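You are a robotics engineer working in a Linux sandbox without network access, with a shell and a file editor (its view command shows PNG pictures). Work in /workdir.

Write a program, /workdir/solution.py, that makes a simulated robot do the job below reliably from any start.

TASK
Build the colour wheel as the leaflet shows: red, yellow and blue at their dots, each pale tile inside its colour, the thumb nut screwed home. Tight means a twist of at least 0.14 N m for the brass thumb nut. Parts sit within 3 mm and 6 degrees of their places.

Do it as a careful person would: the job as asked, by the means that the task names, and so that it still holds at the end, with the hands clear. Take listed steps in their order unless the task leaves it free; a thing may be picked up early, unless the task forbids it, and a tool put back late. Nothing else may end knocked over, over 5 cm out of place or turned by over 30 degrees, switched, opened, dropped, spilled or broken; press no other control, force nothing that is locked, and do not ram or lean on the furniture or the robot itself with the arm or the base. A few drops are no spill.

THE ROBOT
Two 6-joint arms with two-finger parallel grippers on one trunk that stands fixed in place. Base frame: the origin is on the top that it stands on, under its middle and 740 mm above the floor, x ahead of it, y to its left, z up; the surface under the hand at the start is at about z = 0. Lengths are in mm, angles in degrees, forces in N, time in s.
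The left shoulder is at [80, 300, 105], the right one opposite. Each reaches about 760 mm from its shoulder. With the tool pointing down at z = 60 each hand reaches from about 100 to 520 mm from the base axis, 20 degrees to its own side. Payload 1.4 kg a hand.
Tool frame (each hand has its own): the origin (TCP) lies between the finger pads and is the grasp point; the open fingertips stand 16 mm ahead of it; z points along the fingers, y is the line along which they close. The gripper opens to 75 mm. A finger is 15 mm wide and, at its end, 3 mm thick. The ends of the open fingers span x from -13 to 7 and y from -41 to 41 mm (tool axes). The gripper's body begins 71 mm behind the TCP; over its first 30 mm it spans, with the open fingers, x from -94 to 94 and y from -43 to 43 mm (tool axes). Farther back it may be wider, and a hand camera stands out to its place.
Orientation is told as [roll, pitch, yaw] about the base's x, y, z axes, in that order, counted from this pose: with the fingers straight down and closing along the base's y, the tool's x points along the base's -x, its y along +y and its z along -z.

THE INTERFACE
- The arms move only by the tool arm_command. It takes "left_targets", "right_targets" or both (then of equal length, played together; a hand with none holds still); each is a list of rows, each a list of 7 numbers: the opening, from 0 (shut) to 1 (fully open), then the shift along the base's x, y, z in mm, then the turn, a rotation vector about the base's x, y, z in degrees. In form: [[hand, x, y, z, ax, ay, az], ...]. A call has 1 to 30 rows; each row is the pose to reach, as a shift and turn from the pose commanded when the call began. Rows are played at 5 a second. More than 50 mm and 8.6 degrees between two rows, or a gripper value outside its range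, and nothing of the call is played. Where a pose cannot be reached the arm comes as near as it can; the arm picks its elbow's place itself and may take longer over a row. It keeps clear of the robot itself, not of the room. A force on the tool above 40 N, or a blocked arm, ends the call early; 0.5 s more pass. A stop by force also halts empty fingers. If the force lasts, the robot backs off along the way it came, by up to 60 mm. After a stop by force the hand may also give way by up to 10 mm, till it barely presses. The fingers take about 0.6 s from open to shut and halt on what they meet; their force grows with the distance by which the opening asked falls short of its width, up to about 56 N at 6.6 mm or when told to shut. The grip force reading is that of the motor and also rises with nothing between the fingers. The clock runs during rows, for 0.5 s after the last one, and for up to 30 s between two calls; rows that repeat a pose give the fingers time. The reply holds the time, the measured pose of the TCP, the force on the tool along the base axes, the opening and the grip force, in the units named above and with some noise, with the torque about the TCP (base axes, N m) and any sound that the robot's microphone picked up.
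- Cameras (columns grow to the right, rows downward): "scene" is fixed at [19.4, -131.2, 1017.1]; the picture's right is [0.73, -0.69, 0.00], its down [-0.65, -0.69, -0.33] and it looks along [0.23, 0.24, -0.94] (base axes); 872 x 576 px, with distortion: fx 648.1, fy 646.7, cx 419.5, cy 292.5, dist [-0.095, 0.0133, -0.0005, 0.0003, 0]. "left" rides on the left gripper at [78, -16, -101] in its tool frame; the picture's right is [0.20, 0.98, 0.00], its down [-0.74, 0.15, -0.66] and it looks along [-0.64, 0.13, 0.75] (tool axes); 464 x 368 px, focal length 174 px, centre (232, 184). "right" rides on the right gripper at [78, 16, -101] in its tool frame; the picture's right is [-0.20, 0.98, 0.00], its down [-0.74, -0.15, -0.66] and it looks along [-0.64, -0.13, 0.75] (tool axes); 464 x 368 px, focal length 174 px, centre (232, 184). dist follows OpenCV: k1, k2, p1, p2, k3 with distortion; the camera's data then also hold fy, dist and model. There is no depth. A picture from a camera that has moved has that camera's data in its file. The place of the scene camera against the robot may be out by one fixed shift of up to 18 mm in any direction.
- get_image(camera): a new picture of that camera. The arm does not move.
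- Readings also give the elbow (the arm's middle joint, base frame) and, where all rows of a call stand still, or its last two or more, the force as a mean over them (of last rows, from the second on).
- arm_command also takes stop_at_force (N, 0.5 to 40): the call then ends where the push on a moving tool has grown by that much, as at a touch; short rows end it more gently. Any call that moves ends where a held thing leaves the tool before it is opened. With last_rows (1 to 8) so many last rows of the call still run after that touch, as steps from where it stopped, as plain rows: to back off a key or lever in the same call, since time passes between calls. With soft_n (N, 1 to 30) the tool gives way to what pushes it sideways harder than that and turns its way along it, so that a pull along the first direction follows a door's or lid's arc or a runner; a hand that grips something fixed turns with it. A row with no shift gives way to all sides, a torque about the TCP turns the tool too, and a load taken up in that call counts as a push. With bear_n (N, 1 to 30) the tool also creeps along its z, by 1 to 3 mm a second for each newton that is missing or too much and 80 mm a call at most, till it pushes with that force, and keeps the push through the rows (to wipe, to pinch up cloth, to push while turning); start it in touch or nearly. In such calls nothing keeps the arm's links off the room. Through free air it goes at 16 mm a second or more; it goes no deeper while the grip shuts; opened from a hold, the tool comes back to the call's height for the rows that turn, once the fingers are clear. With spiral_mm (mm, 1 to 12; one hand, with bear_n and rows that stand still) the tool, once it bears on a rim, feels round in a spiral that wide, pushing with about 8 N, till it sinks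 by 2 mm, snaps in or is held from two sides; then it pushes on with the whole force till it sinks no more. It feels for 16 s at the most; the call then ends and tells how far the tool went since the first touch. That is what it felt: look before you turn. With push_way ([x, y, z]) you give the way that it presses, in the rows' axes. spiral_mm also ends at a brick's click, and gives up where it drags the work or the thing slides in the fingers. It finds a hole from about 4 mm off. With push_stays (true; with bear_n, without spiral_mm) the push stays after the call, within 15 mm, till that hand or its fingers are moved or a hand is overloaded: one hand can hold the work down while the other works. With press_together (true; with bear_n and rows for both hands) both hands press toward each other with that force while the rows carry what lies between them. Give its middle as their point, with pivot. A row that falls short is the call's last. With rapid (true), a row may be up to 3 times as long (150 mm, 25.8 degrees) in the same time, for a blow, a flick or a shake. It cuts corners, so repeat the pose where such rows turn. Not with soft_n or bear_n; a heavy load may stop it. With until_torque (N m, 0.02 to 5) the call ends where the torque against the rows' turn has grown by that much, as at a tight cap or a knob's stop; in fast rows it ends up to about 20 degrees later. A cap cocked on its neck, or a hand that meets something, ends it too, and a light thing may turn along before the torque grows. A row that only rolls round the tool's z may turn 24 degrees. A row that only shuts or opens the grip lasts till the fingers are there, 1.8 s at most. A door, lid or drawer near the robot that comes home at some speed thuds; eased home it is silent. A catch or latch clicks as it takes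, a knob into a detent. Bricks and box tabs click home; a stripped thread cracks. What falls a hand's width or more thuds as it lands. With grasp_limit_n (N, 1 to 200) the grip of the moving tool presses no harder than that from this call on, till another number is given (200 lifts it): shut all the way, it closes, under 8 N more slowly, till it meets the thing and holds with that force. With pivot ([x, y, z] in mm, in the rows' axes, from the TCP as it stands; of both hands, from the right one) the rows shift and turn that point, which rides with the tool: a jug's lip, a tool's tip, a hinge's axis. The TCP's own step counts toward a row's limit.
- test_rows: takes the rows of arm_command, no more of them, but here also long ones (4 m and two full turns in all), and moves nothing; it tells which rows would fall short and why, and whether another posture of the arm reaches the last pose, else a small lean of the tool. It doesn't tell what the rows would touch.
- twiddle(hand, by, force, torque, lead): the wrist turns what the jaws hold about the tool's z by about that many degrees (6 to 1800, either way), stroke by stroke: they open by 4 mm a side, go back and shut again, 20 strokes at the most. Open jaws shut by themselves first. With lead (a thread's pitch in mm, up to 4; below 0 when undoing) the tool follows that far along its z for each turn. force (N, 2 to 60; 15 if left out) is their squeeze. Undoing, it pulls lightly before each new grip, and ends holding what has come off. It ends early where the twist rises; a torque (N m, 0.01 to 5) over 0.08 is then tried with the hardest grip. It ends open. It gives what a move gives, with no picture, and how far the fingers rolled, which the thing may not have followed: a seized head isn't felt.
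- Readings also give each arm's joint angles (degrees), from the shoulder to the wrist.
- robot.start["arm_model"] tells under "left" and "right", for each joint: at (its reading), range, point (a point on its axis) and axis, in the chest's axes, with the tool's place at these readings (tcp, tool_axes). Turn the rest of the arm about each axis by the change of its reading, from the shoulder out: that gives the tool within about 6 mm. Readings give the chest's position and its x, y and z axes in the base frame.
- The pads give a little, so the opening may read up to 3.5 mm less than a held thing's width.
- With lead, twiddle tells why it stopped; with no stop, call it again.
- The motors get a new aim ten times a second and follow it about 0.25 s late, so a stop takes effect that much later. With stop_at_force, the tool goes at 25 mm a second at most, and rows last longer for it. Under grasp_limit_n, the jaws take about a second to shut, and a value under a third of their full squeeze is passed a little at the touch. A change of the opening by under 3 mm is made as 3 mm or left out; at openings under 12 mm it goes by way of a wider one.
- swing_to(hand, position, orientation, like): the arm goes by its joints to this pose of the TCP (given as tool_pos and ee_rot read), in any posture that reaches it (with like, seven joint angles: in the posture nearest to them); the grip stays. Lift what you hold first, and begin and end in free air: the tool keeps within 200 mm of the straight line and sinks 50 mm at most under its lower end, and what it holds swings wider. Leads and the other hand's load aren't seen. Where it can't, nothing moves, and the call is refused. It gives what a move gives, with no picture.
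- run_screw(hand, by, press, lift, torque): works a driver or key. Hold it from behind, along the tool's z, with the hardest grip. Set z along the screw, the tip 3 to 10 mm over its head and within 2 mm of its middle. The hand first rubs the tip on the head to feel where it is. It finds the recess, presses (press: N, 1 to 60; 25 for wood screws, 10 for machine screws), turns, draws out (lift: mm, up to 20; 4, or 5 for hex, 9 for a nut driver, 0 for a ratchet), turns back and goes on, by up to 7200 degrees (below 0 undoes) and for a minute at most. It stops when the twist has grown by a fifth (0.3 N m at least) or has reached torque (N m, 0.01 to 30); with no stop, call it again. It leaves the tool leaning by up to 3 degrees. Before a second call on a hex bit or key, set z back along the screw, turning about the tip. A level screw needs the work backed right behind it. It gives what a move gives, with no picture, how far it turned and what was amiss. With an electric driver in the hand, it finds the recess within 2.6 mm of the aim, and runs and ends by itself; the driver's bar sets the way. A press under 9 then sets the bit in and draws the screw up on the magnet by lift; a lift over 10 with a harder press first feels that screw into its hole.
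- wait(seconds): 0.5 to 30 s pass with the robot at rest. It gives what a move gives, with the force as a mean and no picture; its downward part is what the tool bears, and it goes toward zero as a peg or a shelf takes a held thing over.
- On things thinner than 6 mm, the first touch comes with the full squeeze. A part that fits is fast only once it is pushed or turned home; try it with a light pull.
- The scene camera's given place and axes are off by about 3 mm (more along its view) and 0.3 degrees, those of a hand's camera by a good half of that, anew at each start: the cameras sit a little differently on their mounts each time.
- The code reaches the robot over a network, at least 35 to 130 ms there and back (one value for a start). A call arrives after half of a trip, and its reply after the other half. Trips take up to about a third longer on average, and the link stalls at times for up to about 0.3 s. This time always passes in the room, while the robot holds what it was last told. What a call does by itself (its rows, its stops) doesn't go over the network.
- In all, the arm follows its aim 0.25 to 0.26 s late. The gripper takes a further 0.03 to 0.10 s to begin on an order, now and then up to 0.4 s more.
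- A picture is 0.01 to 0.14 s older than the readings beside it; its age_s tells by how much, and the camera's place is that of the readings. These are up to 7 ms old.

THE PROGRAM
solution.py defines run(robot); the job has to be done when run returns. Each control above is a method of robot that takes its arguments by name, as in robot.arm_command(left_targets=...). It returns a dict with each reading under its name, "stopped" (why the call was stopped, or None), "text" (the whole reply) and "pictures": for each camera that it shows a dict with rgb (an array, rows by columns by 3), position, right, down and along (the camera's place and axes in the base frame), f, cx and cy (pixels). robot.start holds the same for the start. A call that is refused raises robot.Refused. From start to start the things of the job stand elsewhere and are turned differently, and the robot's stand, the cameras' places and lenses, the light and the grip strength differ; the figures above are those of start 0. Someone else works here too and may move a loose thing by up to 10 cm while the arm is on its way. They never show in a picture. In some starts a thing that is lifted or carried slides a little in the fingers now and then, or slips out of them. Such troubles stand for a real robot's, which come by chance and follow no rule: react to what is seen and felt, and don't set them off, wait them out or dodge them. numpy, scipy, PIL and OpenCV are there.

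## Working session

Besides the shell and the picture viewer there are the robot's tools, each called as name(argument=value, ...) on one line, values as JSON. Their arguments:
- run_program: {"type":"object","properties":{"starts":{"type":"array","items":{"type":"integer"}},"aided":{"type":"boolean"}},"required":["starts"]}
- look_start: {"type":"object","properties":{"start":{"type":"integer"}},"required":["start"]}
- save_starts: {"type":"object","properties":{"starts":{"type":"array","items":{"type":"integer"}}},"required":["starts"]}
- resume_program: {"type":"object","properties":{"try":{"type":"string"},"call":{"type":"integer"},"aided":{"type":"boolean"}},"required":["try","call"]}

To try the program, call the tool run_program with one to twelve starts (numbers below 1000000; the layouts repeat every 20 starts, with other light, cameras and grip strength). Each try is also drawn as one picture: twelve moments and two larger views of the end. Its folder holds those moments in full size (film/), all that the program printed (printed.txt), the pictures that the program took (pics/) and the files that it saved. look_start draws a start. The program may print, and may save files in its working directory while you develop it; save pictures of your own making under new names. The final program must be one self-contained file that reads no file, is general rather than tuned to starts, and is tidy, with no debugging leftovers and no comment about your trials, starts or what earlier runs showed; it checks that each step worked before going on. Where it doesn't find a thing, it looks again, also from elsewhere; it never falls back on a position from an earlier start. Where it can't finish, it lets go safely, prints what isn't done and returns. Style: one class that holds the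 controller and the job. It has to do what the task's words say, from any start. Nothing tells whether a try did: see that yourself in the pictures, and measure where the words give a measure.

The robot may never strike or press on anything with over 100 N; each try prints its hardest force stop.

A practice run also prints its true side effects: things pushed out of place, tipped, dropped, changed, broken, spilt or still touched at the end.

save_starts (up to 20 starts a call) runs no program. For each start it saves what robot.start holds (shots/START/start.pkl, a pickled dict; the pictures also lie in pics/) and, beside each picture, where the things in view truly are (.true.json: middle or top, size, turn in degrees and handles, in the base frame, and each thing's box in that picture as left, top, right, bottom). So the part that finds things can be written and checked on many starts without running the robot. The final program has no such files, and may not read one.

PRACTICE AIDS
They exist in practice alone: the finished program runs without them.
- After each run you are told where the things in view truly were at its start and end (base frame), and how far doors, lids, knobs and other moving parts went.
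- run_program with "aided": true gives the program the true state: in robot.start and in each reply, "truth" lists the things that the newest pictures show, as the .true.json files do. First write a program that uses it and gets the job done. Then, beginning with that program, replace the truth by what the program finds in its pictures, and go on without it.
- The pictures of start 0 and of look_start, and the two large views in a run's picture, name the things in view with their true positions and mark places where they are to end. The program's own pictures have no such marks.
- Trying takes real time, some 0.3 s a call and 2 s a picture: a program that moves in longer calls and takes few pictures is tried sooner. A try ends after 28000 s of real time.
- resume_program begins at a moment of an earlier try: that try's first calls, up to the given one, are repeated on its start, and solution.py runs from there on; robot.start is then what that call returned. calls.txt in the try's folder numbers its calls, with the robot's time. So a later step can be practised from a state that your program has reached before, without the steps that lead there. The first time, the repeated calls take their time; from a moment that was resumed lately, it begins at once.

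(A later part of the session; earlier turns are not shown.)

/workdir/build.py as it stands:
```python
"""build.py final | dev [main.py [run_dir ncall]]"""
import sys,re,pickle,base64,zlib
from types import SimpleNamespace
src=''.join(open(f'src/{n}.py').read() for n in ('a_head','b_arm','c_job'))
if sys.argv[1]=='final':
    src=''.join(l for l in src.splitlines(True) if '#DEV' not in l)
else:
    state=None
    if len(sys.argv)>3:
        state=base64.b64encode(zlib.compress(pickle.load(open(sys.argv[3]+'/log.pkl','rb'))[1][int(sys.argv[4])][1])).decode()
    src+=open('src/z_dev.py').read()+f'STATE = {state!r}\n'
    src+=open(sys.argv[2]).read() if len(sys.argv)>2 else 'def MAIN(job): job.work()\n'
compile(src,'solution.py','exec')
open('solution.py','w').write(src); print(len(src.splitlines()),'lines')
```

```bash
cd /workdir && sed -n 1,420p src/c_job.py
```

```text
# ----------------------------------------------------------------------------------------- the parts

def list_parts():
    """The parts in the leaflet's order, each with its colour and its seat in the board's frame."""
    def part(name, shape, tint, seat):
        return SimpleNamespace(name=name, shape=shape, tint=tint, seat=seat, placed=False,
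                               seen=None, near=np.array([330, 0]), fallen=False, failures=[])

    parts = [part(f"{kind} {name} tile", shape, tints[k],
                  level_pose(0, 0, POCKET_Z - LATTICE_Z, angle * DEG) @ pose_of((shape.seat_radius, 0, 0)))
             for k, (kind, shape) in enumerate((("large", LARGE), ("pale", SMALL)))
             for name, (angle, *tints) in COLOURS.items()]
    z = 0.0
    for name, shape, tint in (("spacer", SPACER, (29, 0.5)), ("pointer", POINTER, None),
                              ("thumb nut", NUT, (42, 0.78))):
        parts.append(part(name, shape, tint, level_pose(0, 0, z, POINTER_YAW)))
        z += shape.top
    return parts


def colour_misfit(part, colours):
    """How far the colours seen of a thing are from a part's; up to about 16 it may be that part."""
    def misfit(hue, saturation, value, doubt):
        if part.tint is None:
            return (np.maximum(0, value - 0.3) / 0.06) ** 2
        spread = 16 if 90 < part.tint[0] < 320 else 8
        return (wrap(hue - part.tint[0], 360) / spread) ** 2 + ((saturation - part.tint[1]) / 0.09) ** 2 + doubt

    return np.average([min(misfit(*colour.T).min(), 30) for colour in colours],
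                      weights=[len(colour) ** -0.5 for colour in colours])


def tipped(out, up, tilt, twist):
    return pose_of((out, 0, up), (0, -tilt * DEG, twist * DEG))


def entry_of(part):
    """The pose, in the frame of its seat, in which a part is lined up."""
    if part.shape.hole:
        return pose_of((0, 0, POST_Z - LATTICE_Z - part.seat[2, 3] + 6))
    return tipped(*TIPPING[0][:4])


def alike_poses(shape, pose):
    """The poses in which a part looks the same."""
    return [pose @ level_pose(0, 0, 0, yaw) for yaw in np.arange(0, 2 * np.pi - 1e-6, shape.period or np.pi / 6)]


def grasps_of(shape):
    """Poses of the tool in a part's frame, each with a cost, the upright ones first."""
    grasps = []
    for lean, cost in ((0, 0), (10 * DEG, 1.5), (-10 * DEG, 4.5), (20 * DEG, 6), (30 * DEG, 12)):
        z = shape.grip_z + TIP * (np.cos(lean) - 1) + 5 * abs(np.sin(lean))     # the fingertips stay as high
        for yaw in (0, 180) if shape is POINTER else range(-105, 106, 15) if shape is SMALL else range(-180, 180, 15):
            grasps.append((upright(0, 0, z, yaw * DEG, lean), cost))
    return grasps


def near_fingers(point):
    """Whether a point in the tool's frame is beside the slightly open fingers and hardly clear of them."""
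    x, y, depth = point[0], abs(point[1]), (TIP - point[2]) / 74
    return depth > 0 and np.hypot(x, y) > 10 and -14 - 56 * depth < x < 13 + 5 * depth and y < 21 + 20 * depth


class ColourWheel:
    """The controller of both arms, and the job."""

    def __init__(self, robot):
        self.robot, self.reply = robot, robot.start
        self.arms = [describe_arm(robot.start, side) for side in ("left", "right")]
        self.parts = list_parts()
        self.held = None                        # the part in hand
        self.taken, self.grip = None, None      # its pose in the tool's frame when it was taken, and now
        self.homes = []                         # where the parts lay at first
        self.far = 510.0                        # the leaflet stands beyond this x
        self.tight = False

    # ---------------------------------------------------------------------------------------- moving

    def call(self, control, arm, **arguments):
        self.reply = getattr(self.robot, control)(**arguments)
        self.read_joints(arm, read_tool(self.reply, arm.side))
        self.log('call', control, arm, arguments)  #DEV

    def read_joints(self, arm, tool):
        """Take over the arm's joint readings, refined by the finer reading of its tool."""
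        coarse = np.radians(self.reply[arm.side + "_joint angles"])[JOINTS]
        fine = solve(arm, tool, coarse)
        arm.joints = coarse if fine is None else fine

    def width(self, arm):
        return self.reply[arm.side + "_width"]

    def tool(self, arm):
        return true_tool(arm, arm.joints)

    def play(self, arm, path, **options):
        """Send an arm along these joint readings, about one row for each. False if it was stopped."""
        poses = [arm.aim]
        for pose in (forward(arm, joints)[0] for joints in path if joints is not None):
            last = poses[-1]
            shift, turn = pose[:3, 3] - last[:3, 3], turn_of(pose @ inverse(last))
            steps = int(max(np.linalg.norm(shift) / 48, np.linalg.norm(turn) / (8.3 * DEG))) + 1
            poses += [moved(last, shift * k / steps, turn * k / steps) for k in range(1, steps + 1)]
        poses.pop(0)
        while poses:
            rows = []
            while poses and len(rows) < 30:
                turn = turn_of(poses[0] @ inverse(arm.aim)) / DEG
                if np.linalg.norm(turn) > 165:
                    break
                last = poses.pop(0)
                rows.append(np.r_[arm.opening / OPEN, last[:3, 3] - arm.aim[:3, 3], turn].tolist())
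            self.call("arm_command", arm, **{arm.side + "_targets": rows}, **options)
            arm.aim = last
            if self.reply["stopped"] or "out of reach" in self.reply["text"]:
                arm.aim = read_tool(self.reply, arm.side)
                return False
        return True

    def ease_along(self, arm, legs, fade=10):
        """Short moves, each a pose, the push there and a number of rows, with a dither against sticking."""
        path = [solve(arm, arm.aim, arm.joints)]
        for pose, force, rows in legs:
            goal = joints_pushing(arm, pose, np.array(force, float))
            if goal is None:
                return False
            path += list(np.linspace(path[-1], goal, rows + 1)[1:])
        path = path[1:] + path[-1:] * fade
        done = self.play(arm, [joints + DITHER * (-1) ** k * min(1, (len(path) - 1 - k) / fade)
                               for k, joints in enumerate(path)])
        self.note('ease miss', np.r_[self.tool(arm)[:3, 3] - pose[:3, 3], turn_of(self.tool(arm) @ inverse(pose)) / DEG], 'F', self.reply[arm.side + '_force'])  #DEV
        return done

    def ease_to(self, arm, tool):
        """A short move through free air, from which the arm's lag is learnt."""
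        distance = np.linalg.norm(tool[:3, 3] - self.tool(arm)[:3, 3])
        if self.ease_along(arm, [(tool, (0, 0, 0), int(distance / 7) + 1)]):
            read = read_tool(self.reply, arm.side)
            lag = read[:3, 3] - arm.aim[:3, 3]
            arm.aim = moved(arm.aim, np.where(abs(lag) > 4, 0.8, [0.5, 0.5, 0.2]) * lag,
                            0.4 * turn_of(read @ inverse(arm.aim)))

    def touch_down(self, arm, tool):
        """Lower the hand till it rests lightly on something that is expected at this pose."""
        for beyond in (7, 12):
            self.ease_along(arm, [(moved(tool, (0, 0, -beyond)), (0, 0, 0), 5)], 6)
            if self.tool(arm)[2, 3] > tool[2, 3] - beyond + 5:
                return True
        return False

    def vertical(self, arm, start, z, pace=20.0):
        """Joint readings that take the tool from a pose straight up or down to a height."""
        heights = np.linspace(start[2, 3], z, int(abs(z - start[2, 3]) / pace) + 2)[1:]
        return [joints_leaning(arm, at_height(start, height)) for height in heights]

    def cruising_height(self, arm, tool):
        """The TCP height at which the hand and its load pass over the knobs and, near it, over the post."""
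        below, span = (self.held.shape.grip_z, max(50, self.held.shape.span)) if self.held else (16, 50)
        near = np.clip((span + 80 - gap(tool, arm.board)) / 50, 0, 1) if arm.board is not None else 1
        return below + 54 + 36 * near

    def travel(self, arm, goal):
        """Up, across and down to a tool pose. False if the arm didn't get there."""
        if arm.parked:
            for other in self.arms:
                if not other.parked:
                    self.park(other)
        arm.parked = False
        here = self.tool(arm)
        above = [at_height(pose, max(pose[2, 3], self.cruising_height(arm, pose))) for pose in (here, goal)]
        first, last = (joints_leaning(arm, pose) for pose in above)
        if first is None or last is None:
            return False
        path = self.vertical(arm, here, above[0][2, 3]) + [first]
        steps = int(max(gap(here, goal) / 32, abs(last - first).max() / (7 * DEG))) + 2
        for share in np.linspace(0, 1, steps + 1)[1:]:
            pose = true_tool(arm, first + (last - first) * share)
            pose[0, 3] = min(pose[0, 3], max(here[0, 3], goal[0, 3]) + 5)
            z = (1 - share) * above[0][2, 3] + share * above[1][2, 3]
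            path.append(joints_leaning(arm, at_height(pose, max(z, self.cruising_height(arm, pose)))))
        path += [last] + self.vertical(arm, above[1], goal[2, 3])
        self.play(arm, path + path[-1:])
        return np.linalg.norm(self.tool(arm)[:3, 3] - goal[:3, 3]) < 16

    def rise(self, arm, by, pace=10.0):
        here = self.tool(arm)
        path = self.vertical(arm, here, here[2, 3] + by, pace)
        self.play(arm, path + path[-1:])

    def set_jaws(self, arm, opening, **options):
        arm.opening = opening
        self.call("arm_command", arm, **{arm.side + "_targets": [[opening / OPEN, 0, 0, 0, 0, 0, 0]] * 2}, **options)

    def park(self, arm):
        """Move a hand out of the other one's way."""
        arm.parked = False
        self.travel(arm, upright(330, arm.sign * 450, 120, arm.sign * 0.4))
        arm.parked = True

    # --------------------------------------------------------------------------------------- looking

    def look(self, arm):
        picture = self.robot.get_image(camera=arm.side)["pictures"][arm.side]
        self.read_joints(arm, read_camera(picture) @ inverse(arm.mount))
        tool = self.tool(arm)
        view = make_view(picture, tool @ true_mount(arm), tool, self.width(arm) + 1, arm.white)
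        self.log('view', arm, picture, view)  #DEV
        return view

    def fit_board(self, view, pose, spread):
        """Refine the board's pose on the edges that its tiles leave in sight."""
        view = SimpleNamespace(**{**vars(view), "hidden": view.hidden.copy()})
        for part in self.parts:
            if part.placed:
                hide(view, part.shape, pose @ part.seat @ pose_of((0, 0, 4)), 1)
        sigma = (10, 10, 4 * spread, spread, spread, 10)
        fit = fit_edges(view, None, levelled(pose, LATTICE_Z), sigma, (6, 4, 2.5, 1.5, 1.5))
        self.note('board', fit.share, fit.count, fit.pose[:3, 3], turn_of(fit.pose) / DEG)  #DEV
        self.log('fit', None, fit)  #DEV
        return fit.pose if fit.share > 0.6 and fit.count > 70 else None

    def find_board(self, arm, view, spread=0.5):
        """Bring the board's pose up to date from a picture; spread is how far (degrees) the hand may lean."""
        pose = self.fit_board(view, arm.board, spread)
        if pose is None:
            self.note('BOARD LOST')  #DEV
            fit = spot_board(view, self.tool(arm)[:3, 3], [np.zeros(2)])
            pose = None if fit is None else self.fit_board(view, fit.pose, spread)
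            if pose is None:
                return False
            change = levelled(pose, LATTICE_Z) @ inverse(levelled(arm.board, LATTICE_Z))
            for other in self.arms:
                other.board = None if other.board is None else change @ other.board
        arm.board = pose
        return True

    def seek_board(self, arm):
        """Look for the board from several sides, and give the picture that shows it."""
        self.note('SEEK BOARD')  #DEV
        for turn, lean in ((0, 0), (50, 0), (-50, 0), (0, 15), (0, -15)):
            self.travel(arm, self.viewpoint(arm, arm.board, turn * DEG, lean * DEG, 145))
            view = self.look(arm)
            if self.find_board(arm, view, 1.0):
                return view
        raise RuntimeError("the board can't be found")

    def look_at_board(self, arm):
        """A picture that shows the board: from where the hand is or, failing that, from elsewhere."""
        view = self.look(arm)
        return view if self.find_board(arm, view) else self.seek_board(arm)

    def viewpoint(self, arm, target, turn, lean, z=125):
        """A tool pose that looks at a target, turned by so much from the arm's own heading."""
        yaw = bearing(arm, target) + turn
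        place = target[:2, 3] - (40 + 200 * lean) * np.array([np.cos(yaw), np.sin(yaw)])
        base = arm.points[0, :2]
        radius = np.linalg.norm(place - base)
        return upright(*(base + (place - base) * np.clip(radius, 210, 390) / radius), z, yaw, lean)

    def fit_errors(self, arm, sightings, touched=False):
        """Choose the arm's errors so that all sightings show one level board. Gives the worst misfit."""
        spread = np.r_[np.array([0.6, 0.6, 0.6, 4, 3, 2]) * DEG, [2] * 3, [0.15 * DEG] * 3]
        noise = np.array([0.8, 0.8, 0.5, 0.1 * DEG, 0.1 * DEG, 0.2 * DEG])

        def boards(errors):
            return [true_tool(arm, joints, errors) @ true_mount(arm, errors) @ seen for joints, seen in sightings]

        def misfits(values):
            errors, board = values[:15], inverse(level_pose(*values[15:17], LATTICE_Z, values[17]))
            tip = carry(inverse(true_mount(arm, errors) @ sightings[-1][1]), np.array([0, 0, TIP]))
            at_home = true_tool(arm, arm.at, errors)[:3, 3] - arm.home[:3, 3]
            return np.concatenate([offset_of(board @ pose) / noise for pose in boards(errors)]
                                  + [[touched * tip[2] / 0.2], errors[:12] / spread, at_home / (3, 3, 12)])

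        last = boards(arm.errors)[-1]
        result = least_squares(misfits, np.r_[arm.errors, last[:2, 3], yaw_of(last)], x_scale="jac")
        arm.errors = result.x[:15]
        arm.board = boards(arm.errors)[-1]
        self.note('calib', arm.side, arm.errors[:6] / DEG, arm.errors[6:9], arm.errors[12:], 'worst', abs(result.fun[:-15]).max(), 'board', arm.board[:3, 3], yaw_of(arm.board) / DEG)  #DEV
        return abs(result.fun[:-15]).max()

    def calibrate(self, arm):
        """Learn an arm's errors and its camera's colour cast from several views of the board."""
        tilts = [np.array([a, b]) * DEG for a in (-4, 0, 4) for b in (-4, 0, 4)]
        for x, y in ((310, 100), (260, 40), (330, 180), (240, 140)):
            self.travel(arm, upright(x, arm.sign * y, 140, -arm.sign * 0.4))
            view = self.look(arm)
            fit = spot_board(view, self.tool(arm)[:3, 3], tilts)
            if fit is None:
                continue
            sightings, whites = [(arm.joints, inverse(view.pose) @ fit.pose)], [rim_colours(view, fit.pose)]
            worst = self.fit_errors(arm, sightings)
            for turn, lean, z in ((75, 0, 125), (0, -12, 110), (-75, 0, 125), (0, 18, 125)):
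                self.travel(arm, self.viewpoint(arm, arm.board, turn * DEG, lean * DEG, z))
                view = self.look(arm)
                if self.find_board(arm, view, 3 / len(sightings)):
                    sightings.append((arm.joints, inverse(view.pose) @ arm.board))
                    whites.append(rim_colours(view, arm.board))
                    worst = self.fit_errors(arm, sightings)
            arm.white = white_of(np.vstack(whites))
            self.note('white', arm.white)  #DEV
            if len(sightings) >= 4 and worst < 5 and self.touch_rim(arm):
                sightings.append((arm.joints, inverse(self.tool(arm) @ true_mount(arm)) @ arm.board))
                worst = self.fit_errors(arm, sightings, True)
                self.rise(arm, 30)
                if worst < 5:
                    return
        raise RuntimeError("the board can't be found")

    def touch_rim(self, arm):
        """Rest the shut fingertips on the board's rim and look at the board from there."""
        heading = bearing(arm, arm.board)
        x, y = arm.board[:2, 3] - DOT_RADIUS * np.array([np.cos(heading), np.sin(heading)])
        tool = upright(x, y, LATTICE_Z + TIP, heading)
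        arm.opening = 0
        self.travel(arm, moved(tool, (0, 0, 20)))
        self.ease_to(arm, moved(tool, (0, 0, 9)))
        done = self.touch_down(arm, tool) and self.find_board(arm, self.look(arm))
        self.note('rim', done, (inverse(arm.board) @ self.tool(arm))[:3, 3])  #DEV
        return done

    def recognise(self, arm, view):
        """Add the loose things in a picture to those seen before."""
        loose = [part for part in self.parts if not part.placed]
        fits = []
        for shape in (LARGE, SMALL, SPACER, POINTER, NUT):
            alike = [part for part in loose if part.shape is shape]
            fits += [fit for fit in (spot_parts(view, shape, self.tool(arm)[:3, 3], TRAY_Z, FLAT) if alike else [])
                     if fit.worth > shape.least and gap(fit.pose, arm.board) > BOARD_RADIUS
                     and min(colour_misfit(part, fit.colours) for part in alike) < 16]
        self.share_out(fits)

    def share_out(self, fits=()):
        """Decide by shape and colour which of the loose things, known or newly seen, is which part."""
        loose, things = [part for part in self.parts if not part.placed], []
        for fit in sorted([part.seen for part in loose if part.seen] + list(fits), key=lambda fit: -fit.worth):
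            same = next((thing for thing in things if gap(thing.pose, fit.pose) < 22), None)
            if same is None and fit.pose[0, 3] < self.far:
                things.append(fit)
            elif same and same.shape is fit.shape:
                same.colours = same.colours + fit.colours
        misfits = np.array([[colour_misfit(part, thing.colours) if thing.shape is part.shape else np.inf
                             for thing in things] for part in loose])
        likely = misfits < np.minimum(16, misfits.min(0) + 4)
        costs = np.where(likely, misfits + [20 * (1 - thing.worth) for thing in things], 30)
        choice = dict(zip(*linear_sum_assignment(costs)))
        for k, part in enumerate(loose):
            before = part.seen  #DEV
            part.seen = things[choice[k]] if k in choice and likely[k, choice[k]] else None
            if part.seen and before is not part.seen: self.log('fit', part.shape, part.seen); self.note('  saw', part.name, part.seen.worth, part.seen.pose[:3, 3], yaw_of(part.seen.pose) / DEG, part.seen.colours[0][0], misfits[k, choice[k]], 'SWAP' if before and gap(before.pose, part.seen.pose) > 22 else '')  #DEV

    def recognise_fallen(self, arm, view, part):
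        """Look for a part that fell: it may lie askew, on the board or on other parts."""
        others = [arm.board @ other.seat if other.placed else other.seen.pose
                  for other in self.parts if other.shape is part.shape and (other.placed or other.seen)]
        fits = [fit for floor in (TRAY_Z, POCKET_Z, LATTICE_Z)
                for fit in spot_parts(view, part.shape, self.tool(arm)[:3, 3], floor, ASKEW)
                if fit.worth > part.shape.least and colour_misfit(part, fit.colours) < 7 and fit.pose[0, 3] < self.far
                and all(np.linalg.norm(fit.pose[:3, 3] - pose[:3, 3]) > 8 for pose in others)
                and sum(gap(fit.pose, pose) < 18 for _, _, pose in part.failures) < 3]
        for fit in fits: self.note('  fallen?', fit.worth, fit.share, fit.pose[:3, 3], turn_of(fit.pose) / DEG, colour_misfit(part, fit.colours))  #DEV
        part.seen = max(fits, key=lambda fit: fit.worth - colour_misfit(part, fit.colours) / 40, default=None)
        if part.seen: self.log('fit', part.shape, part.seen)  #DEV

    def survey(self, arm):
        """Look over the tray on this arm's side of the board."""
        middle = arm.board[1, 3] + arm.sign * 265
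        arm.opening = OPEN
        for x, y, lean in ((380, -50, 0), (250, -50, -12), (250, 50, -12), (380, 50, 0)):
            self.travel(arm, upright(x, middle + arm.sign * y, 90, 0, lean * DEG))
            self.recognise(arm, self.look(arm))

    def search(self, part):
        """Look for a part all over the table, first near where it was last; then once more, as if it had fallen."""
        self.note('SEARCH', part.name)  #DEV
        places = [part.near] + [np.array([x, y]) for x in (200, 310, 420) for y in range(-480, 481, 120)]
        places.sort(key=lambda place: np.linalg.norm(place - part.near))
        for fallen, (x, y) in product((part.fallen, True), places):
            arm = self.arms[int(y < 0)]
            arm.opening, part.fallen = OPEN, fallen
            tool = self.viewpoint(arm, level_pose(x + 20, y, 0, 0), 0, -8 * DEG, 90)
            self.travel(arm, at_height(tool, max(90, self.cruising_height(arm, tool))))
            view = self.look(arm)
            self.recognise(arm, view)
            if part.fallen and not part.seen:
                self.recognise_fallen(arm, view, part)
            if part.seen:
                return
        raise RuntimeError(f"the {part.name} can't be found")

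    # -------------------------------------------------------------------------------------- planning

    def strain(self, arm, tool):
        """How awkward a tool pose is: near a joint's limit, the arm's base, the mast, the post or the leaflet."""
        corners = carry(tool, BODY)
        from_base, from_mast = (np.linalg.norm(corners[:, :2] - xy, axis=1).min() for xy in (arm.points[0, :2], 0))
        if from_base < 80 or from_mast < 60 or near_fingers(carry(inverse(tool), np.r_[arm.board[:2, 3], POST_Z])):
            return np.inf
        room = leeway(arm, joints_for(arm, tool))
        if room < 3.5 * DEG:
            return np.inf
        overhang = (corners[:, 0] - 0.55 * corners[:, 2]).max() - self.far + 10
        return (7 * DEG / room) ** 2 + max(0, 100 - from_base) / 4 + max(0, overhang) / 5

    def best_move(self, part, source, targets, entry, upright_only=False):
        """The cheapest (cost, arm, grasp, target) that takes a part from a pose to one of an arm's targets."""
        best = (np.inf, None, None, None)
        for arm in self.arms:
            for grasp, cost in grasps_of(part.shape):
                if cost >= best[0] or (cost and upright_only):
                    break
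                cost += 3 * sum(side == arm.side and np.linalg.norm(turn_of(failed @ inverse(grasp))) < 25 * DEG
                                for side, failed, _ in part.failures)
                cost += self.strain(arm, source @ grasp)
                for target in targets(arm):
                    total = cost
                    for pose in (target @ entry, target):
```

```bash
cd /workdir && sed -n 420,800p src/c_job.py; cat src/z_dev.py
```

```text
                    for pose in (target @ entry, target):
                        total += self.strain(arm, pose @ grasp) / 2 if total < best[0] else 0
                    if total < best[0]:
                        best = (total, arm, grasp, target)
        return best

    def free_spot(self, part, yaw):
        """A pose with this yaw on the bare table between the arms, and the room that a part has there."""
        obstacles = [((0, 0), 60), (self.arms[0].board[:2, 3], BOARD_RADIUS)] + [(xy, 70) for xy in self.homes]
        obstacles += [(other.seen.pose[:2, 3], other.shape.span) for other in self.parts
                      if other.seen and other is not part]
        places = np.array(list(product(np.arange(100, self.far - 100, 10), range(-120, 121, 10))))
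        outlines = places[:, None] + carry(level_pose(0, 0, 0, yaw), raised(part.shape.points[::3], 0))[:, :2]
        room = np.min([np.linalg.norm(outlines - xy, axis=2).min(1) - radius for xy, radius in obstacles], axis=0)
        best = np.argmax(np.minimum(room, 35) - np.linalg.norm(places - (210, 0), axis=1) / 20)
        return level_pose(*places[best], 0, yaw), room[best]

    def plan(self, part):
        """The arm, grasp and target for a part's next move, and whether that only sets it down on the way."""
        def direct(source):
            return self.best_move(part, source, lambda arm: alike_poses(part.shape, arm.board @ part.seat),
                                  entry_of(part), part.shape is NUT)

        lying, relay = levelled(part.seen.pose), False
        cost, *move = (np.inf,) if part.fallen else direct(lying)
        for yaw in np.arange(0, part.shape.period or 1e-3, np.pi / 6):
            spot, room = self.free_spot(part, yaw)
            onward = 3.5 + max(0, 20 - room) / 2
            onward += direct(spot)[0] if onward + 0.5 < cost else np.inf
            if onward < cost:
                stops = alike_poses(part.shape, spot)
                first, *way = self.best_move(part, lying, lambda arm: stops, pose_of((0, 0, 15)))
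                if first + onward < cost:
                    cost, move, relay = first + onward, way, True
        if cost == np.inf:
            raise RuntimeError(f"the {part.name} is out of reach")
        self.note('PLAN', part.name, move[0].side, 'cost', cost, 'yaw', yaw_of(move[1] @ DOWN) / DEG, 'lean', tilt_of(move[1]) / DEG, 'relay', relay, move[2][:2, 3])  #DEV
        return (*move, relay)

    # -------------------------------------------------------------------------------------- handling

    def refit(self, view, part, slack):
        """Bring a lying part's pose up to date if it is still there, give or take the slack."""
        thing, play = part.seen, ASKEW if part.fallen else FLAT
        steps = {0, -slack, slack}
        fit = max((fit_edges(view, part.shape, moved(thing.pose, shift), (8, 8, *play, 8), (6, 4, 2.5, 1.5, 1.5))
                   for shift in product(steps, steps, steps if part.fallen else [0])), key=share_of)
        colour = colour_of(view, part.shape, fit.pose)
        self.note('refit', fit.share, fit.count, offset_of(inverse(thing.pose) @ fit.pose)[:3], 'z', fit.pose[2, 3], 'tilt', tilt_of(fit.pose) / DEG, colour[0], colour_misfit(part, [colour]))  #DEV
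        self.log('fit', part.shape, fit)  #DEV
        if fit.share < part.shape.least or fit.count < 30 or colour_misfit(part, [colour]) > 25:
            return False
        thing.pose, thing.colours = fit.pose if part.fallen else levelled(fit.pose), thing.colours + [colour]
        return True

    def approach(self, arm, part, grasp):
        """Bring the open fingers just above a part's grip, following it in pictures. False if it isn't there."""
        def above(height):
            return moved(levelled(thing.pose) @ grasp, (0, 0, height))

        thing = part.seen
        arm.opening, part.near = 2 * part.shape.radius + 11, thing.pose[:2, 3]
        self.travel(arm, above(32))
        view = self.look(arm)
        if not self.refit(view, part, 9):
            self.note('MOVED', part.name)  #DEV
            part.seen = None
            self.recognise(arm, view)
            return False
        if gap(self.tool(arm), above(32)) > 7:
            self.ease_to(arm, above(28))
        for tolerance in (2.5, 2.5, 4):
            self.ease_to(arm, above(8))
            self.refit(self.look(arm), part, 0)
            if gap(self.tool(arm), above(8)) < tolerance:
                self.share_out()
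                return part.seen is thing
        self.note('NO APPROACH')  #DEV
        return False

    def pick(self, arm, part, grasp):
        """Feel for the height of a part that the fingers are above, and lift it. False if that fails."""
        shape, lying = part.shape, levelled(part.seen.pose)
        resting = moved(grasp, (0, 0, TIP - shape.grip_z if shape.hole else 0))
        touched = self.touch_down(arm, lying @ resting)
        felt = self.tool(arm)[2, 3] - resting[2, 3]
        if felt > lying[2, 3] + (12 if part.fallen else 7):
            self.note('BLOCKED', felt - lying[2, 3])  #DEV
            return False
        if touched:
            lying[2, 3] = felt
        if shape.hole or not touched:
            self.ease_to(arm, lying @ grasp)
        self.set_jaws(arm, 0, grasp_limit_n=200)
        self.held, self.taken = part, inverse(self.tool(arm)) @ lying
        self.note('shut', self.width(arm), 'touched', touched, 'z', lying[2, 3], 'seen', part.seen.pose[2, 3], 'off', (grasp @ self.taken)[:3, 3])  #DEV
        self.taken[1, 3] = 0
        self.grip = self.taken
        if self.holding(arm):
            self.rise(arm, 30)
            if self.check_grip(arm, self.look(arm)):
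                return True
        self.let_go(arm)
        return False

    def holding(self, arm):
        return abs(self.width(arm) + 1.5 - 2 * self.held.shape.radius) < 4

    def let_go(self, arm):
        """Open the jaws a little and draw them up; a part that they no longer hold counts as fallen."""
        part, pose = self.held, self.tool(arm) @ self.grip
        part.near, part.seen.pose = pose[:2, 3], levelled(pose, min(TRAY_Z, pose[2, 3]))
        part.fallen, self.held = not self.holding(arm), None
        if part.fallen:
            self.note('LOST', part.name, self.width(arm), pose[:3, 3])  #DEV
            part.seen = None
        self.set_jaws(arm, 2 * part.shape.radius + 11)
        self.rise(arm, 30)

    def check_grip(self, arm, view):
        """Measure how the held part sits in the fingers, and hide it in the view. False if it's gone."""
        shape, tool = self.held.shape, self.tool(arm)
        if not self.holding(arm):
            return False
        fit = max((fit_edges(view, shape, tool @ pose_of((shift, 0, 0)) @ self.grip, (3, 0.5, 0.3, 0.4, 0.4, 6),
                             prior=tool @ self.taken, axes=tool) for shift in (0, -2.5, 2.5)), key=share_of)
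        loose = max((fit_edges(view, shape, tool @ pose_of((0, 0, dz)) @ self.grip, (2, 0.5, 5, 1, 8, 6), (6, 4, 2.5, 1.5, 1.5), tool @ self.taken, tool) for dz in (0, 5)), key=share_of)  #DEV
        self.log('fit', shape, fit)  #DEV
        self.note('grip', fit.share, fit.count, 'change', offset_of(inverse(tool @ self.taken) @ fit.pose) / [1, 1, 1, DEG, DEG, DEG], 'at', (inverse(tool) @ fit.pose)[:3, 3], 'loose', loose.share, (inverse(tool) @ loose.pose)[:3, 3], turn_of(inverse(tool) @ loose.pose @ inverse(self.taken)) / DEG, 'true', self.truth(self.held, fit.pose))  #DEV
        self.grip = inverse(tool) @ fit.pose
        hide(view, shape, fit.pose, 3)
        return True

    def hand_for(self, pose):
        """The tool pose that holds the part in this pose."""
        return pose @ inverse(self.grip)

    def held_offset(self, arm, pose):
        """How far the held part is from a pose, in that pose's axes."""
        return offset_of(inverse(pose) @ self.tool(arm) @ self.grip)

    def set_down(self, arm, target):
        """Leave the held part in this pose on the table or a tray. False if it fell."""
        part = self.held
        if self.holding(arm):
            self.travel(arm, self.hand_for(moved(target, (0, 0, 15))))
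        if self.holding(arm):
            self.touch_down(arm, self.hand_for(target))
        self.let_go(arm)
        return not part.fallen

    def line_up(self, arm, entry):
        """Hold the part at a pose in the board's frame, going by pictures that show both. False if that fails."""
        for _ in range(8):
            goal = self.hand_for(arm.board @ entry)
            if not self.holding(arm) or leeway(arm, joints_for(arm, goal)) < 2 * DEG:
                return False
            high = gap(goal, self.tool(arm)) > 15
            if high:
                self.travel(arm, at_height(goal, max(goal[2, 3] + 8, self.cruising_height(arm, goal))))
            else:
                if self.tool(arm)[2, 3] > goal[2, 3] + 20:
                    self.travel(arm, moved(goal, (0, 0, 8)))
                self.ease_to(arm, goal)
            view = self.look(arm)
            if not self.check_grip(arm, view):
                return False
            if not self.find_board(arm, view):
                self.seek_board(arm)
                continue
            miss = self.held_offset(arm, arm.board @ entry)
            self.note('lineup', miss / [1, 1, 1, DEG, DEG, DEG])  #DEV
            if not high and np.hypot(*miss[:2]) < 1.8:
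                break
        return np.linalg.norm(self.held_offset(arm, arm.board @ entry)[:3]) < 5

    def tip_in(self, arm, seat):
        """Dip a tile's inner edge into its pocket, slide it against the inner wall and lay it flat."""
        self.ease_along(arm, [(self.hand_for(seat @ tipped(*place)), seat[:3, :3] @ (-inward, 0, -down), rows)
                              for *place, inward, down, rows in TIPPING[1:]], 6)
        self.note('TIPPED', self.held.name, self.held_offset(arm, seat) / [1, 1, 1, DEG, DEG, DEG])  #DEV
        return self.held_offset(arm, seat)[2] < 2.5

    def slip_on(self, arm, seat):
        """Feel a part onto the post in a small spiral and lower it."""
        top = entry_of(self.held)[2, 3] - 6
        legs = [(self.hand_for(seat @ pose_of((0, 0, top))), (0, 0, -0.8), 5)]
        legs += [(self.hand_for(seat @ pose_of((*(ray * radius), top))), (0, 0, -0.8), 2)
                 for ray, radius in zip(fan(0, 3 * np.pi, 7), np.linspace(1.5, 3.5, 7))]
        legs += [(self.hand_for(seat @ pose_of((0, 0, top - 10))), (0, 0, 0), 5)]
        self.ease_along(arm, legs, 6)
        self.note('SLIPPED', self.held.name, top, self.held_offset(arm, seat) / [1, 1, 1, DEG, DEG, DEG])  #DEV
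        sunk = top - self.held_offset(arm, seat)[2]
        if self.held.shape is NUT or sunk < 4:
            return self.held.shape is NUT and sunk > 3.2
        self.ease_along(arm, [(self.hand_for(seat @ pose_of((0, 0, top / 3))), (0, 0, 0), 6),
                              (self.hand_for(seat), (0, 0, -2.5), 6)], 6)
        self.note('LOWERED', self.held.name, self.held_offset(arm, seat) / [1, 1, 1, DEG, DEG, DEG])  #DEV
        return self.held_offset(arm, seat)[2] < 3

    def insert(self, arm, target):
        """Bring the held part to its seat and leave it there. False if it was put back or fell."""
        part = self.held
        seat = inverse(arm.board) @ target
        for _ in range(2):
            if not self.line_up(arm, seat @ entry_of(part)):
                break
            if (self.slip_on if part.shape.hole else self.tip_in)(arm, arm.board @ seat) and self.holding(arm):
                self.let_go(arm)
                part.seen, part.placed = None, part.shape is NUT or self.seated(arm, part)
                part.fallen = not part.placed
                return part.placed
            self.rise(arm, entry_of(part)[2, 3] - self.held_offset(arm, arm.board @ seat)[2], 4)
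        self.note('PUT BACK', part.name)  #DEV
        self.set_down(arm, part.seen.pose)
        return False

    def seated(self, arm, part):
        """Whether the part that was just let go is seen in its place."""
        view = self.look_at_board(arm)
        fit = fit_edges(view, part.shape, arm.board @ part.seat, (1, 1, 0.3, 0.3, 0.3, 1.5), (2.5, 1.5, 1.5))
        self.log('fit', part.shape, fit)  #DEV
        self.note('seated', part.name, fit.share, fit.count, offset_of(inverse(arm.board @ part.seat) @ fit.pose) / [1, 1, 1, DEG, DEG, DEG], colour_misfit(part, [colour_of(view, part.shape, fit.pose)]), 'NOT SEATED' if fit.share <= 0.35 else '')  #DEV
        return fit.share > 0.35

    # -------------------------------------------------------------------------------------- screwing

    def nut_hand(self, arm, yaw, height):
        """The tool pose that grips the nut when that stands so high above its seat."""
        return upright(*arm.board[:2, 3], LATTICE_Z + self.parts[-1].seat[2, 3] + height + NUT.grip_z + 3, yaw)

    def longest_stroke(self, arm):
        """The longest run of clockwise yaws, up to a good half turn, through which an arm can turn the nut."""
        runs = [[]]
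        for yaw in bearing(arm, arm.board) + np.arange(119, -120, -7) * DEG:
            free = all(self.strain(arm, self.nut_hand(arm, yaw, height)) < 6 for height in (0, 10))
            runs.append(runs[-1] + [yaw] if free else [])
        return max(runs, key=len)[-29:]

    def nut_height(self, arm, estimate):
        """How high the nut stands above its seat; the estimate if a picture doesn't tell."""
        view = self.look(arm)
        if not self.find_board(arm, view):
            return estimate
        seat = levelled(arm.board) @ self.parts[-1].seat
        fit = max((fit_edges(view, NUT, moved(seat, (0, 0, z)), (0.3, 0.3, 3, 0.3, 0.3, 1), (2.5, 1.5, 1.5))
                   for z in range(0, 13, 2)), key=share_of)
        self.log('fit', NUT, fit)  #DEV
        self.note('NUT seen', fit.share, fit.count, (inverse(seat) @ fit.pose)[:3, 3])  #DEV
        return fit.pose[2, 3] - seat[2, 3] if fit.share > NUT.least else estimate

    def swing_round_nut(self, arm, yaw, height):
        """Bring the open fingers round the nut at this yaw."""
        goal, here = self.nut_hand(arm, yaw, height), self.tool(arm)
        arm.opening = 2 * NUT.radius + 12
        if gap(goal, here) > 5 or here[2, 3] > goal[2, 3] + 12:
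            self.travel(arm, moved(goal, (0, 0, 20)))
            self.look_at_board(arm)
            self.travel(arm, self.nut_hand(arm, yaw, height + 20))
        else:
            heading = bearing(arm, arm.board)
            start = heading + wrap(yaw_of(here @ DOWN) - heading)
            yaws = np.linspace(start, yaw, int(abs(yaw - start) / (7.5 * DEG)) + 2)
            self.play(arm, [joints_leaning(arm, self.nut_hand(arm, step, height)) for step in yaws])
        self.ease_to(arm, self.nut_hand(arm, yaw, height))

    def turn_nut(self, arm, yaws, height, push):
        """Turn the gripped nut through these yaws while bearing down on it. Gives the twist that is read."""
        path = [joints_pushing(arm, self.nut_hand(arm, yaw, height), np.array([0, 0, -push])) for yaw in yaws]
        self.play(arm, path + path[-1:] * 2)
        self.note('nut turned', yaw_of(self.tool(arm) @ DOWN) / DEG, self.width(arm), self.reply[arm.side + '_force'], self.reply[arm.side + '_ft_torque'], (inverse(self.nut_hand(arm, yaws[-1], height)) @ self.tool(arm))[:3, 3])  #DEV
        return self.reply[arm.side + "_ft_torque"][2]

    def tighten(self, arm, stroke, height, twists):
        """One stroke in small steps, pressing the board down so that it stays put. True if the nut got tight.

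        The twists read so far are nearly all the wrist's own friction, so only what exceeds their median counts.
        """
        self.turn_nut(arm, stroke[:1], height, 5)
        tight = False
        for yaw in np.arange(stroke[0], stroke[-1], -3.5 * DEG):
            twists.append(self.turn_nut(arm, [yaw], height, 10))
            beyond = np.array(twists[-5:]) - np.median(twists)
            tight = beyond[-1] > TIGHT + 0.16 or beyond.mean() > TIGHT + 0.08
            if tight or self.reply["stopped"] or self.width(arm) < 2 * NUT.radius - 4:
                break
        hand = self.tool(arm)
        self.play(arm, [joints_pushing(arm, hand, np.array([0, 0, -push])) for push in (8, 6, 4, 2, 0, 0)])
        self.note('NUT tight', tight, beyond, np.median(twists))  #DEV
        return tight

    def screw_home(self, nut):
        """Run the nut down in long, light strokes, and tighten it when it is near the pointer."""
        arm, stroke = max(((arm, self.longest_stroke(arm)) for arm in self.arms), key=lambda pair: len(pair[1]))
        self.note('NUT stroke', arm.side, len(stroke))  #DEV
        if len(stroke) < 5:
            raise RuntimeError("the thumb nut is out of reach")
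        drop = PITCH * (stroke[0] - stroke[-1]) / (2 * np.pi)
        height, expected, twists, tight = 8.0, 10.0, [], False
        while not tight and expected > -10:
            self.swing_round_nut(arm, stroke[0], height)
            height, expected = self.nut_height(arm, max(0, height - drop)), expected - drop
            last = min(height, expected) < drop + 0.7
            if last: self.checkpoint('tighten')  #DEV
            self.set_jaws(arm, 0, grasp_limit_n=45 if last else 15)
            nut.placed = abs(self.width(arm) - 2 * NUT.radius) < 4
            if nut.placed and last:
                tight = self.tighten(arm, stroke, height, twists)
            elif nut.placed:
                twists.append(self.turn_nut(arm, stroke, height, 1.5))
            self.set_jaws(arm, 2 * NUT.radius + 12)
            if not nut.placed:
                nut.fallen, height = True, 8.0
                self.install(nut)
        self.rise(arm, 25)
        self.tight = tight and self.nut_height(arm, height) < 2.5

    # --------------------------------------------------------------------------------------- the job

    def install(self, part):
        """Get a part into its place, in as many moves and tries as that takes."""
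        for _ in range(14):
            if not part.seen:
                self.search(part)
            arm, grasp, target, relay = self.plan(part)
            lying, deliver = part.seen.pose, self.set_down if relay else self.insert
            if not (self.approach(arm, part, grasp) and self.pick(arm, part, grasp) and deliver(arm, target)):
                part.failures.append((arm.side, grasp, lying))
            elif part.placed:
                return
        raise RuntimeError(f"the {part.name} doesn't go into its place")

    def build(self):
        for arm in self.arms:
            self.calibrate(arm)
            self.survey(arm)
        for part in self.parts:
            if not part.seen:
                self.search(part)
        self.homes = [part.seen.pose[:2, 3] for part in self.parts if part.seen]
        self.far = sorted(x for x, _ in self.homes)[-2] + 45
        self.share_out()
        self.assemble()

    def assemble(self):
        for part in self.parts:
            if part.placed: continue  #DEV
            self.checkpoint('before ' + part.name)  #DEV
            self.install(part)
        self.checkpoint('nut on')  #DEV
        self.screw_home(self.parts[-1])

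    def finish(self):
        """Put down what is still in hand, clear the hands away and tell what is left undone."""
        for arm in self.arms:
            if not arm.parked:
                if self.held:
                    self.set_down(arm, levelled(self.held.seen.pose))
                self.park(arm)
        undone = [f"the {part.name} isn't in its place" for part in self.parts if not part.placed]
        undone += [] if self.tight else ["the thumb nut isn't tight"]
        print("Not done: " + "; ".join(undone) if undone else "The colour wheel is built and its nut is tight.")

    def work(self):
        try:
            self.build()
        except (RuntimeError, self.robot.Refused) as trouble:
            print("Stopped:", trouble)
            self.note('FAIL', trouble)  #DEV
        finally:
            self.finish()


def run(robot):
    ColourWheel(robot).work()


import pickle, traceback, time as _time, base64, zlib
np.set_printoptions(precision=2, suppress=True, linewidth=200)
def _fmt(v):
    if isinstance(v, (float, np.floating)): return '%.2f' % v
    if isinstance(v, (np.ndarray, list, tuple)):
        try: return '[' + ' '.join('%.2f' % x for x in np.ravel(v)) + ']'
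        except Exception: return str(v)
    return str(v)
def _shape_name(s): return None if s is None else [n for n in ('LARGE', 'SMALL', 'SPACER', 'POINTER', 'NUT') if globals()[n] is s][0]
class Proxy:
    def __init__(self, robot): self._r = robot; self.truth = robot.start.get('truth'); self.history = []
    def __getattr__(self, name): return getattr(self._r, name)
    def get_image(self, **k):
        r = self._r.get_image(**k); self.truth = r.get('truth'); self.history.append(self.truth); return r
    drop = 0
    def arm_command(self, **k):
        job = self.job
        key = [n for n in k if n.endswith('_targets')][0]; rows = k[key]
        if job.held and rows[0][0] == 0 and 'grasp_limit_n' not in k and job.held.name not in job.dropped and job.rng.random() < self.drop * (2.5 if len(rows) > 8 and job.held.near is not None and abs(np.array(rows)[:, 1:3]).max() > 40 else .5):
            job.dropped.append(job.held.name); n = job.rng.integers(1, min(28, len(rows)) + 1)
            r = self._r.arm_command(**{key: rows[:n] + [[.6] + rows[n - 1][1:]] * 2})
            r = dict(self._r.arm_command(**{key: [[0, 0, 0, 0, 0, 0, 0]] * 2})); r['stopped'] = 'SIMULATED DROP'
            job.note('DROP', job.held.name, r[key[:-8] + '_tool_pos'])
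            return r
        return self._r.arm_command(**k)
class Dev(ColourWheel):
    shift = 0
    def install(self, part):
        if self.rng.random() < self.shift:
            b = levelled(self.arms[0].board, LATTICE_Z); a = self.rng.uniform(0, 6.3); d = self.rng.uniform(20, 80)
            c = b @ level_pose(d * np.cos(a), d * np.sin(a), 0, self.rng.uniform(-.4, .4)) @ inverse(b)
            for arm in self.arms: arm.board = c @ arm.board
            self.note('SHIFT BOARD', d)
        super().install(part)
    def truth(self, part, pose):
        T = self.robot.truth or []
        T = T.get('things', []) if isinstance(T, dict) else T
        key = part.name.replace('pale', 'small pale')
        for t in T:
            if key in t['name']: return 'dz %.1f tilt %s' % (t['foot_top_z'][1] - pose[2, 3] - part.shape.top, t['tilt'])
    def __init__(self, robot):
        robot = Proxy(robot); robot.job = self; self.dropped = []; self.rng = np.random.default_rng(int(abs(robot.start['left_tool_pos'][0]) * 10) if 'left_tool_pos' in robot.start else 1)
        self.events = []; self.ncall = 0; self.npic = 0; self.out = open('notes.txt', 'w'); self.states = {}; self.t0 = _time.time()
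        if STATE is None: super().__init__(robot)
        else:
            self.robot, self.reply = robot, robot.start
            d = pickle.loads(zlib.decompress(base64.b64decode(STATE)))
            for p in d['parts']:
                p.shape = globals()[p.shape]
                if p.seen is not None: p.seen.shape = p.shape
            vars(self).update(d)
            if 'left_width' not in self.reply: self.reply = d['last_reply']
    def note(self, *a):
        print('%6.1f c%d p%d' % (self.reply['time_s'], self.ncall, self.npic), *map(_fmt, a), file=self.out, flush=True)
    def log(self, kind, *a):
        if kind == 'call':
            self.ncall += 1
            control, arm, args = a
            r = {k: v for k, v in self.reply.items() if k not in ('pictures', 'truth')}
            self.events.append(('call', self.ncall, control, arm.side, args, r, arm.joints))
            if self.reply['stopped']: self.note('STOPPED', self.reply['stopped'])
            elif 'short' in self.reply['text'] or 'reach' in self.reply['text']: self.note('TEXT', self.reply['text'][:300].replace('\n', ' | '))
        elif kind == 'view':
            self.ncall += 1; self.npic += 1
            arm, picture, view = a
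            self.events.append(('view', self.npic, arm.side, dict(f=picture['f'], cx=picture['cx'], cy=picture['cy'], white=arm.white), view.pose, self.tool(arm), self.width(arm), arm.joints, self.ncall))
        elif kind == 'fit':
            self.events.append(('fit', self.npic, _shape_name(a[0]), a[1].pose, a[1].share, a[1].count))
    def checkpoint(self, name):
        d = {k: v for k, v in vars(self).items() if k not in ('robot', 'reply', 'events', 'out', 'states', 't0', 'rng')}
        d['last_reply'] = {k: v for k, v in self.reply.items() if k not in ('pictures', 'truth')}
        shapes = [p.shape for p in self.parts]
        for p in self.parts:
            p.shape = _shape_name(p.shape)
            if p.seen is not None: p.seen.shape = None
        self.states[self.ncall] = (name, pickle.dumps(d))
        for p, s in zip(self.parts, shapes):
            p.shape = s
            if p.seen is not None: p.seen.shape = s
        self.note('CHECKPOINT', name)
def run(robot):
    job = Dev(robot)
    try:
        MAIN(job)
    except Exception:
        job.note(traceback.format_exc()); print(traceback.format_exc()[-300:])
    job.note('END real', _time.time() - job.t0)
    pickle.dump((job.events, job.states, job.robot.history), open('log.pkl', 'wb'))
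    print('time', job.reply['time_s'], 'placed', sum(p.placed for p in job.parts))
```

```bash
cd /workdir && python3 build.py dev && ls && ls runs 2>/dev/null | tail -5; ls start0/pics
```

```text
1467 lines
build.py
bundle.py
cd.py
cd2.py
cd3.py
cd4.py
col.py
dev.py
exp_body.py
exp_in.py
exp_lib.py
exp_nut.py
fitb.py
fitk.py
fk2.py
fr.py
geo.py
geo2.py
geo3.py
geo4.py
gr.py
ih.py
kin.py
lag.py
ov.py
pics
runs
shots
sm.py
solution.py
sp.py
src
src_v1
src_v2
src_v3
start0
stiff.py
tmp
tp.py
tplan.py
tv.py
014_start23
014_start44
014_start46
014_start49
014_start57
000_left.json
000_left.png
000_right.json
000_right.png
000_scene.json
000_scene.png
```

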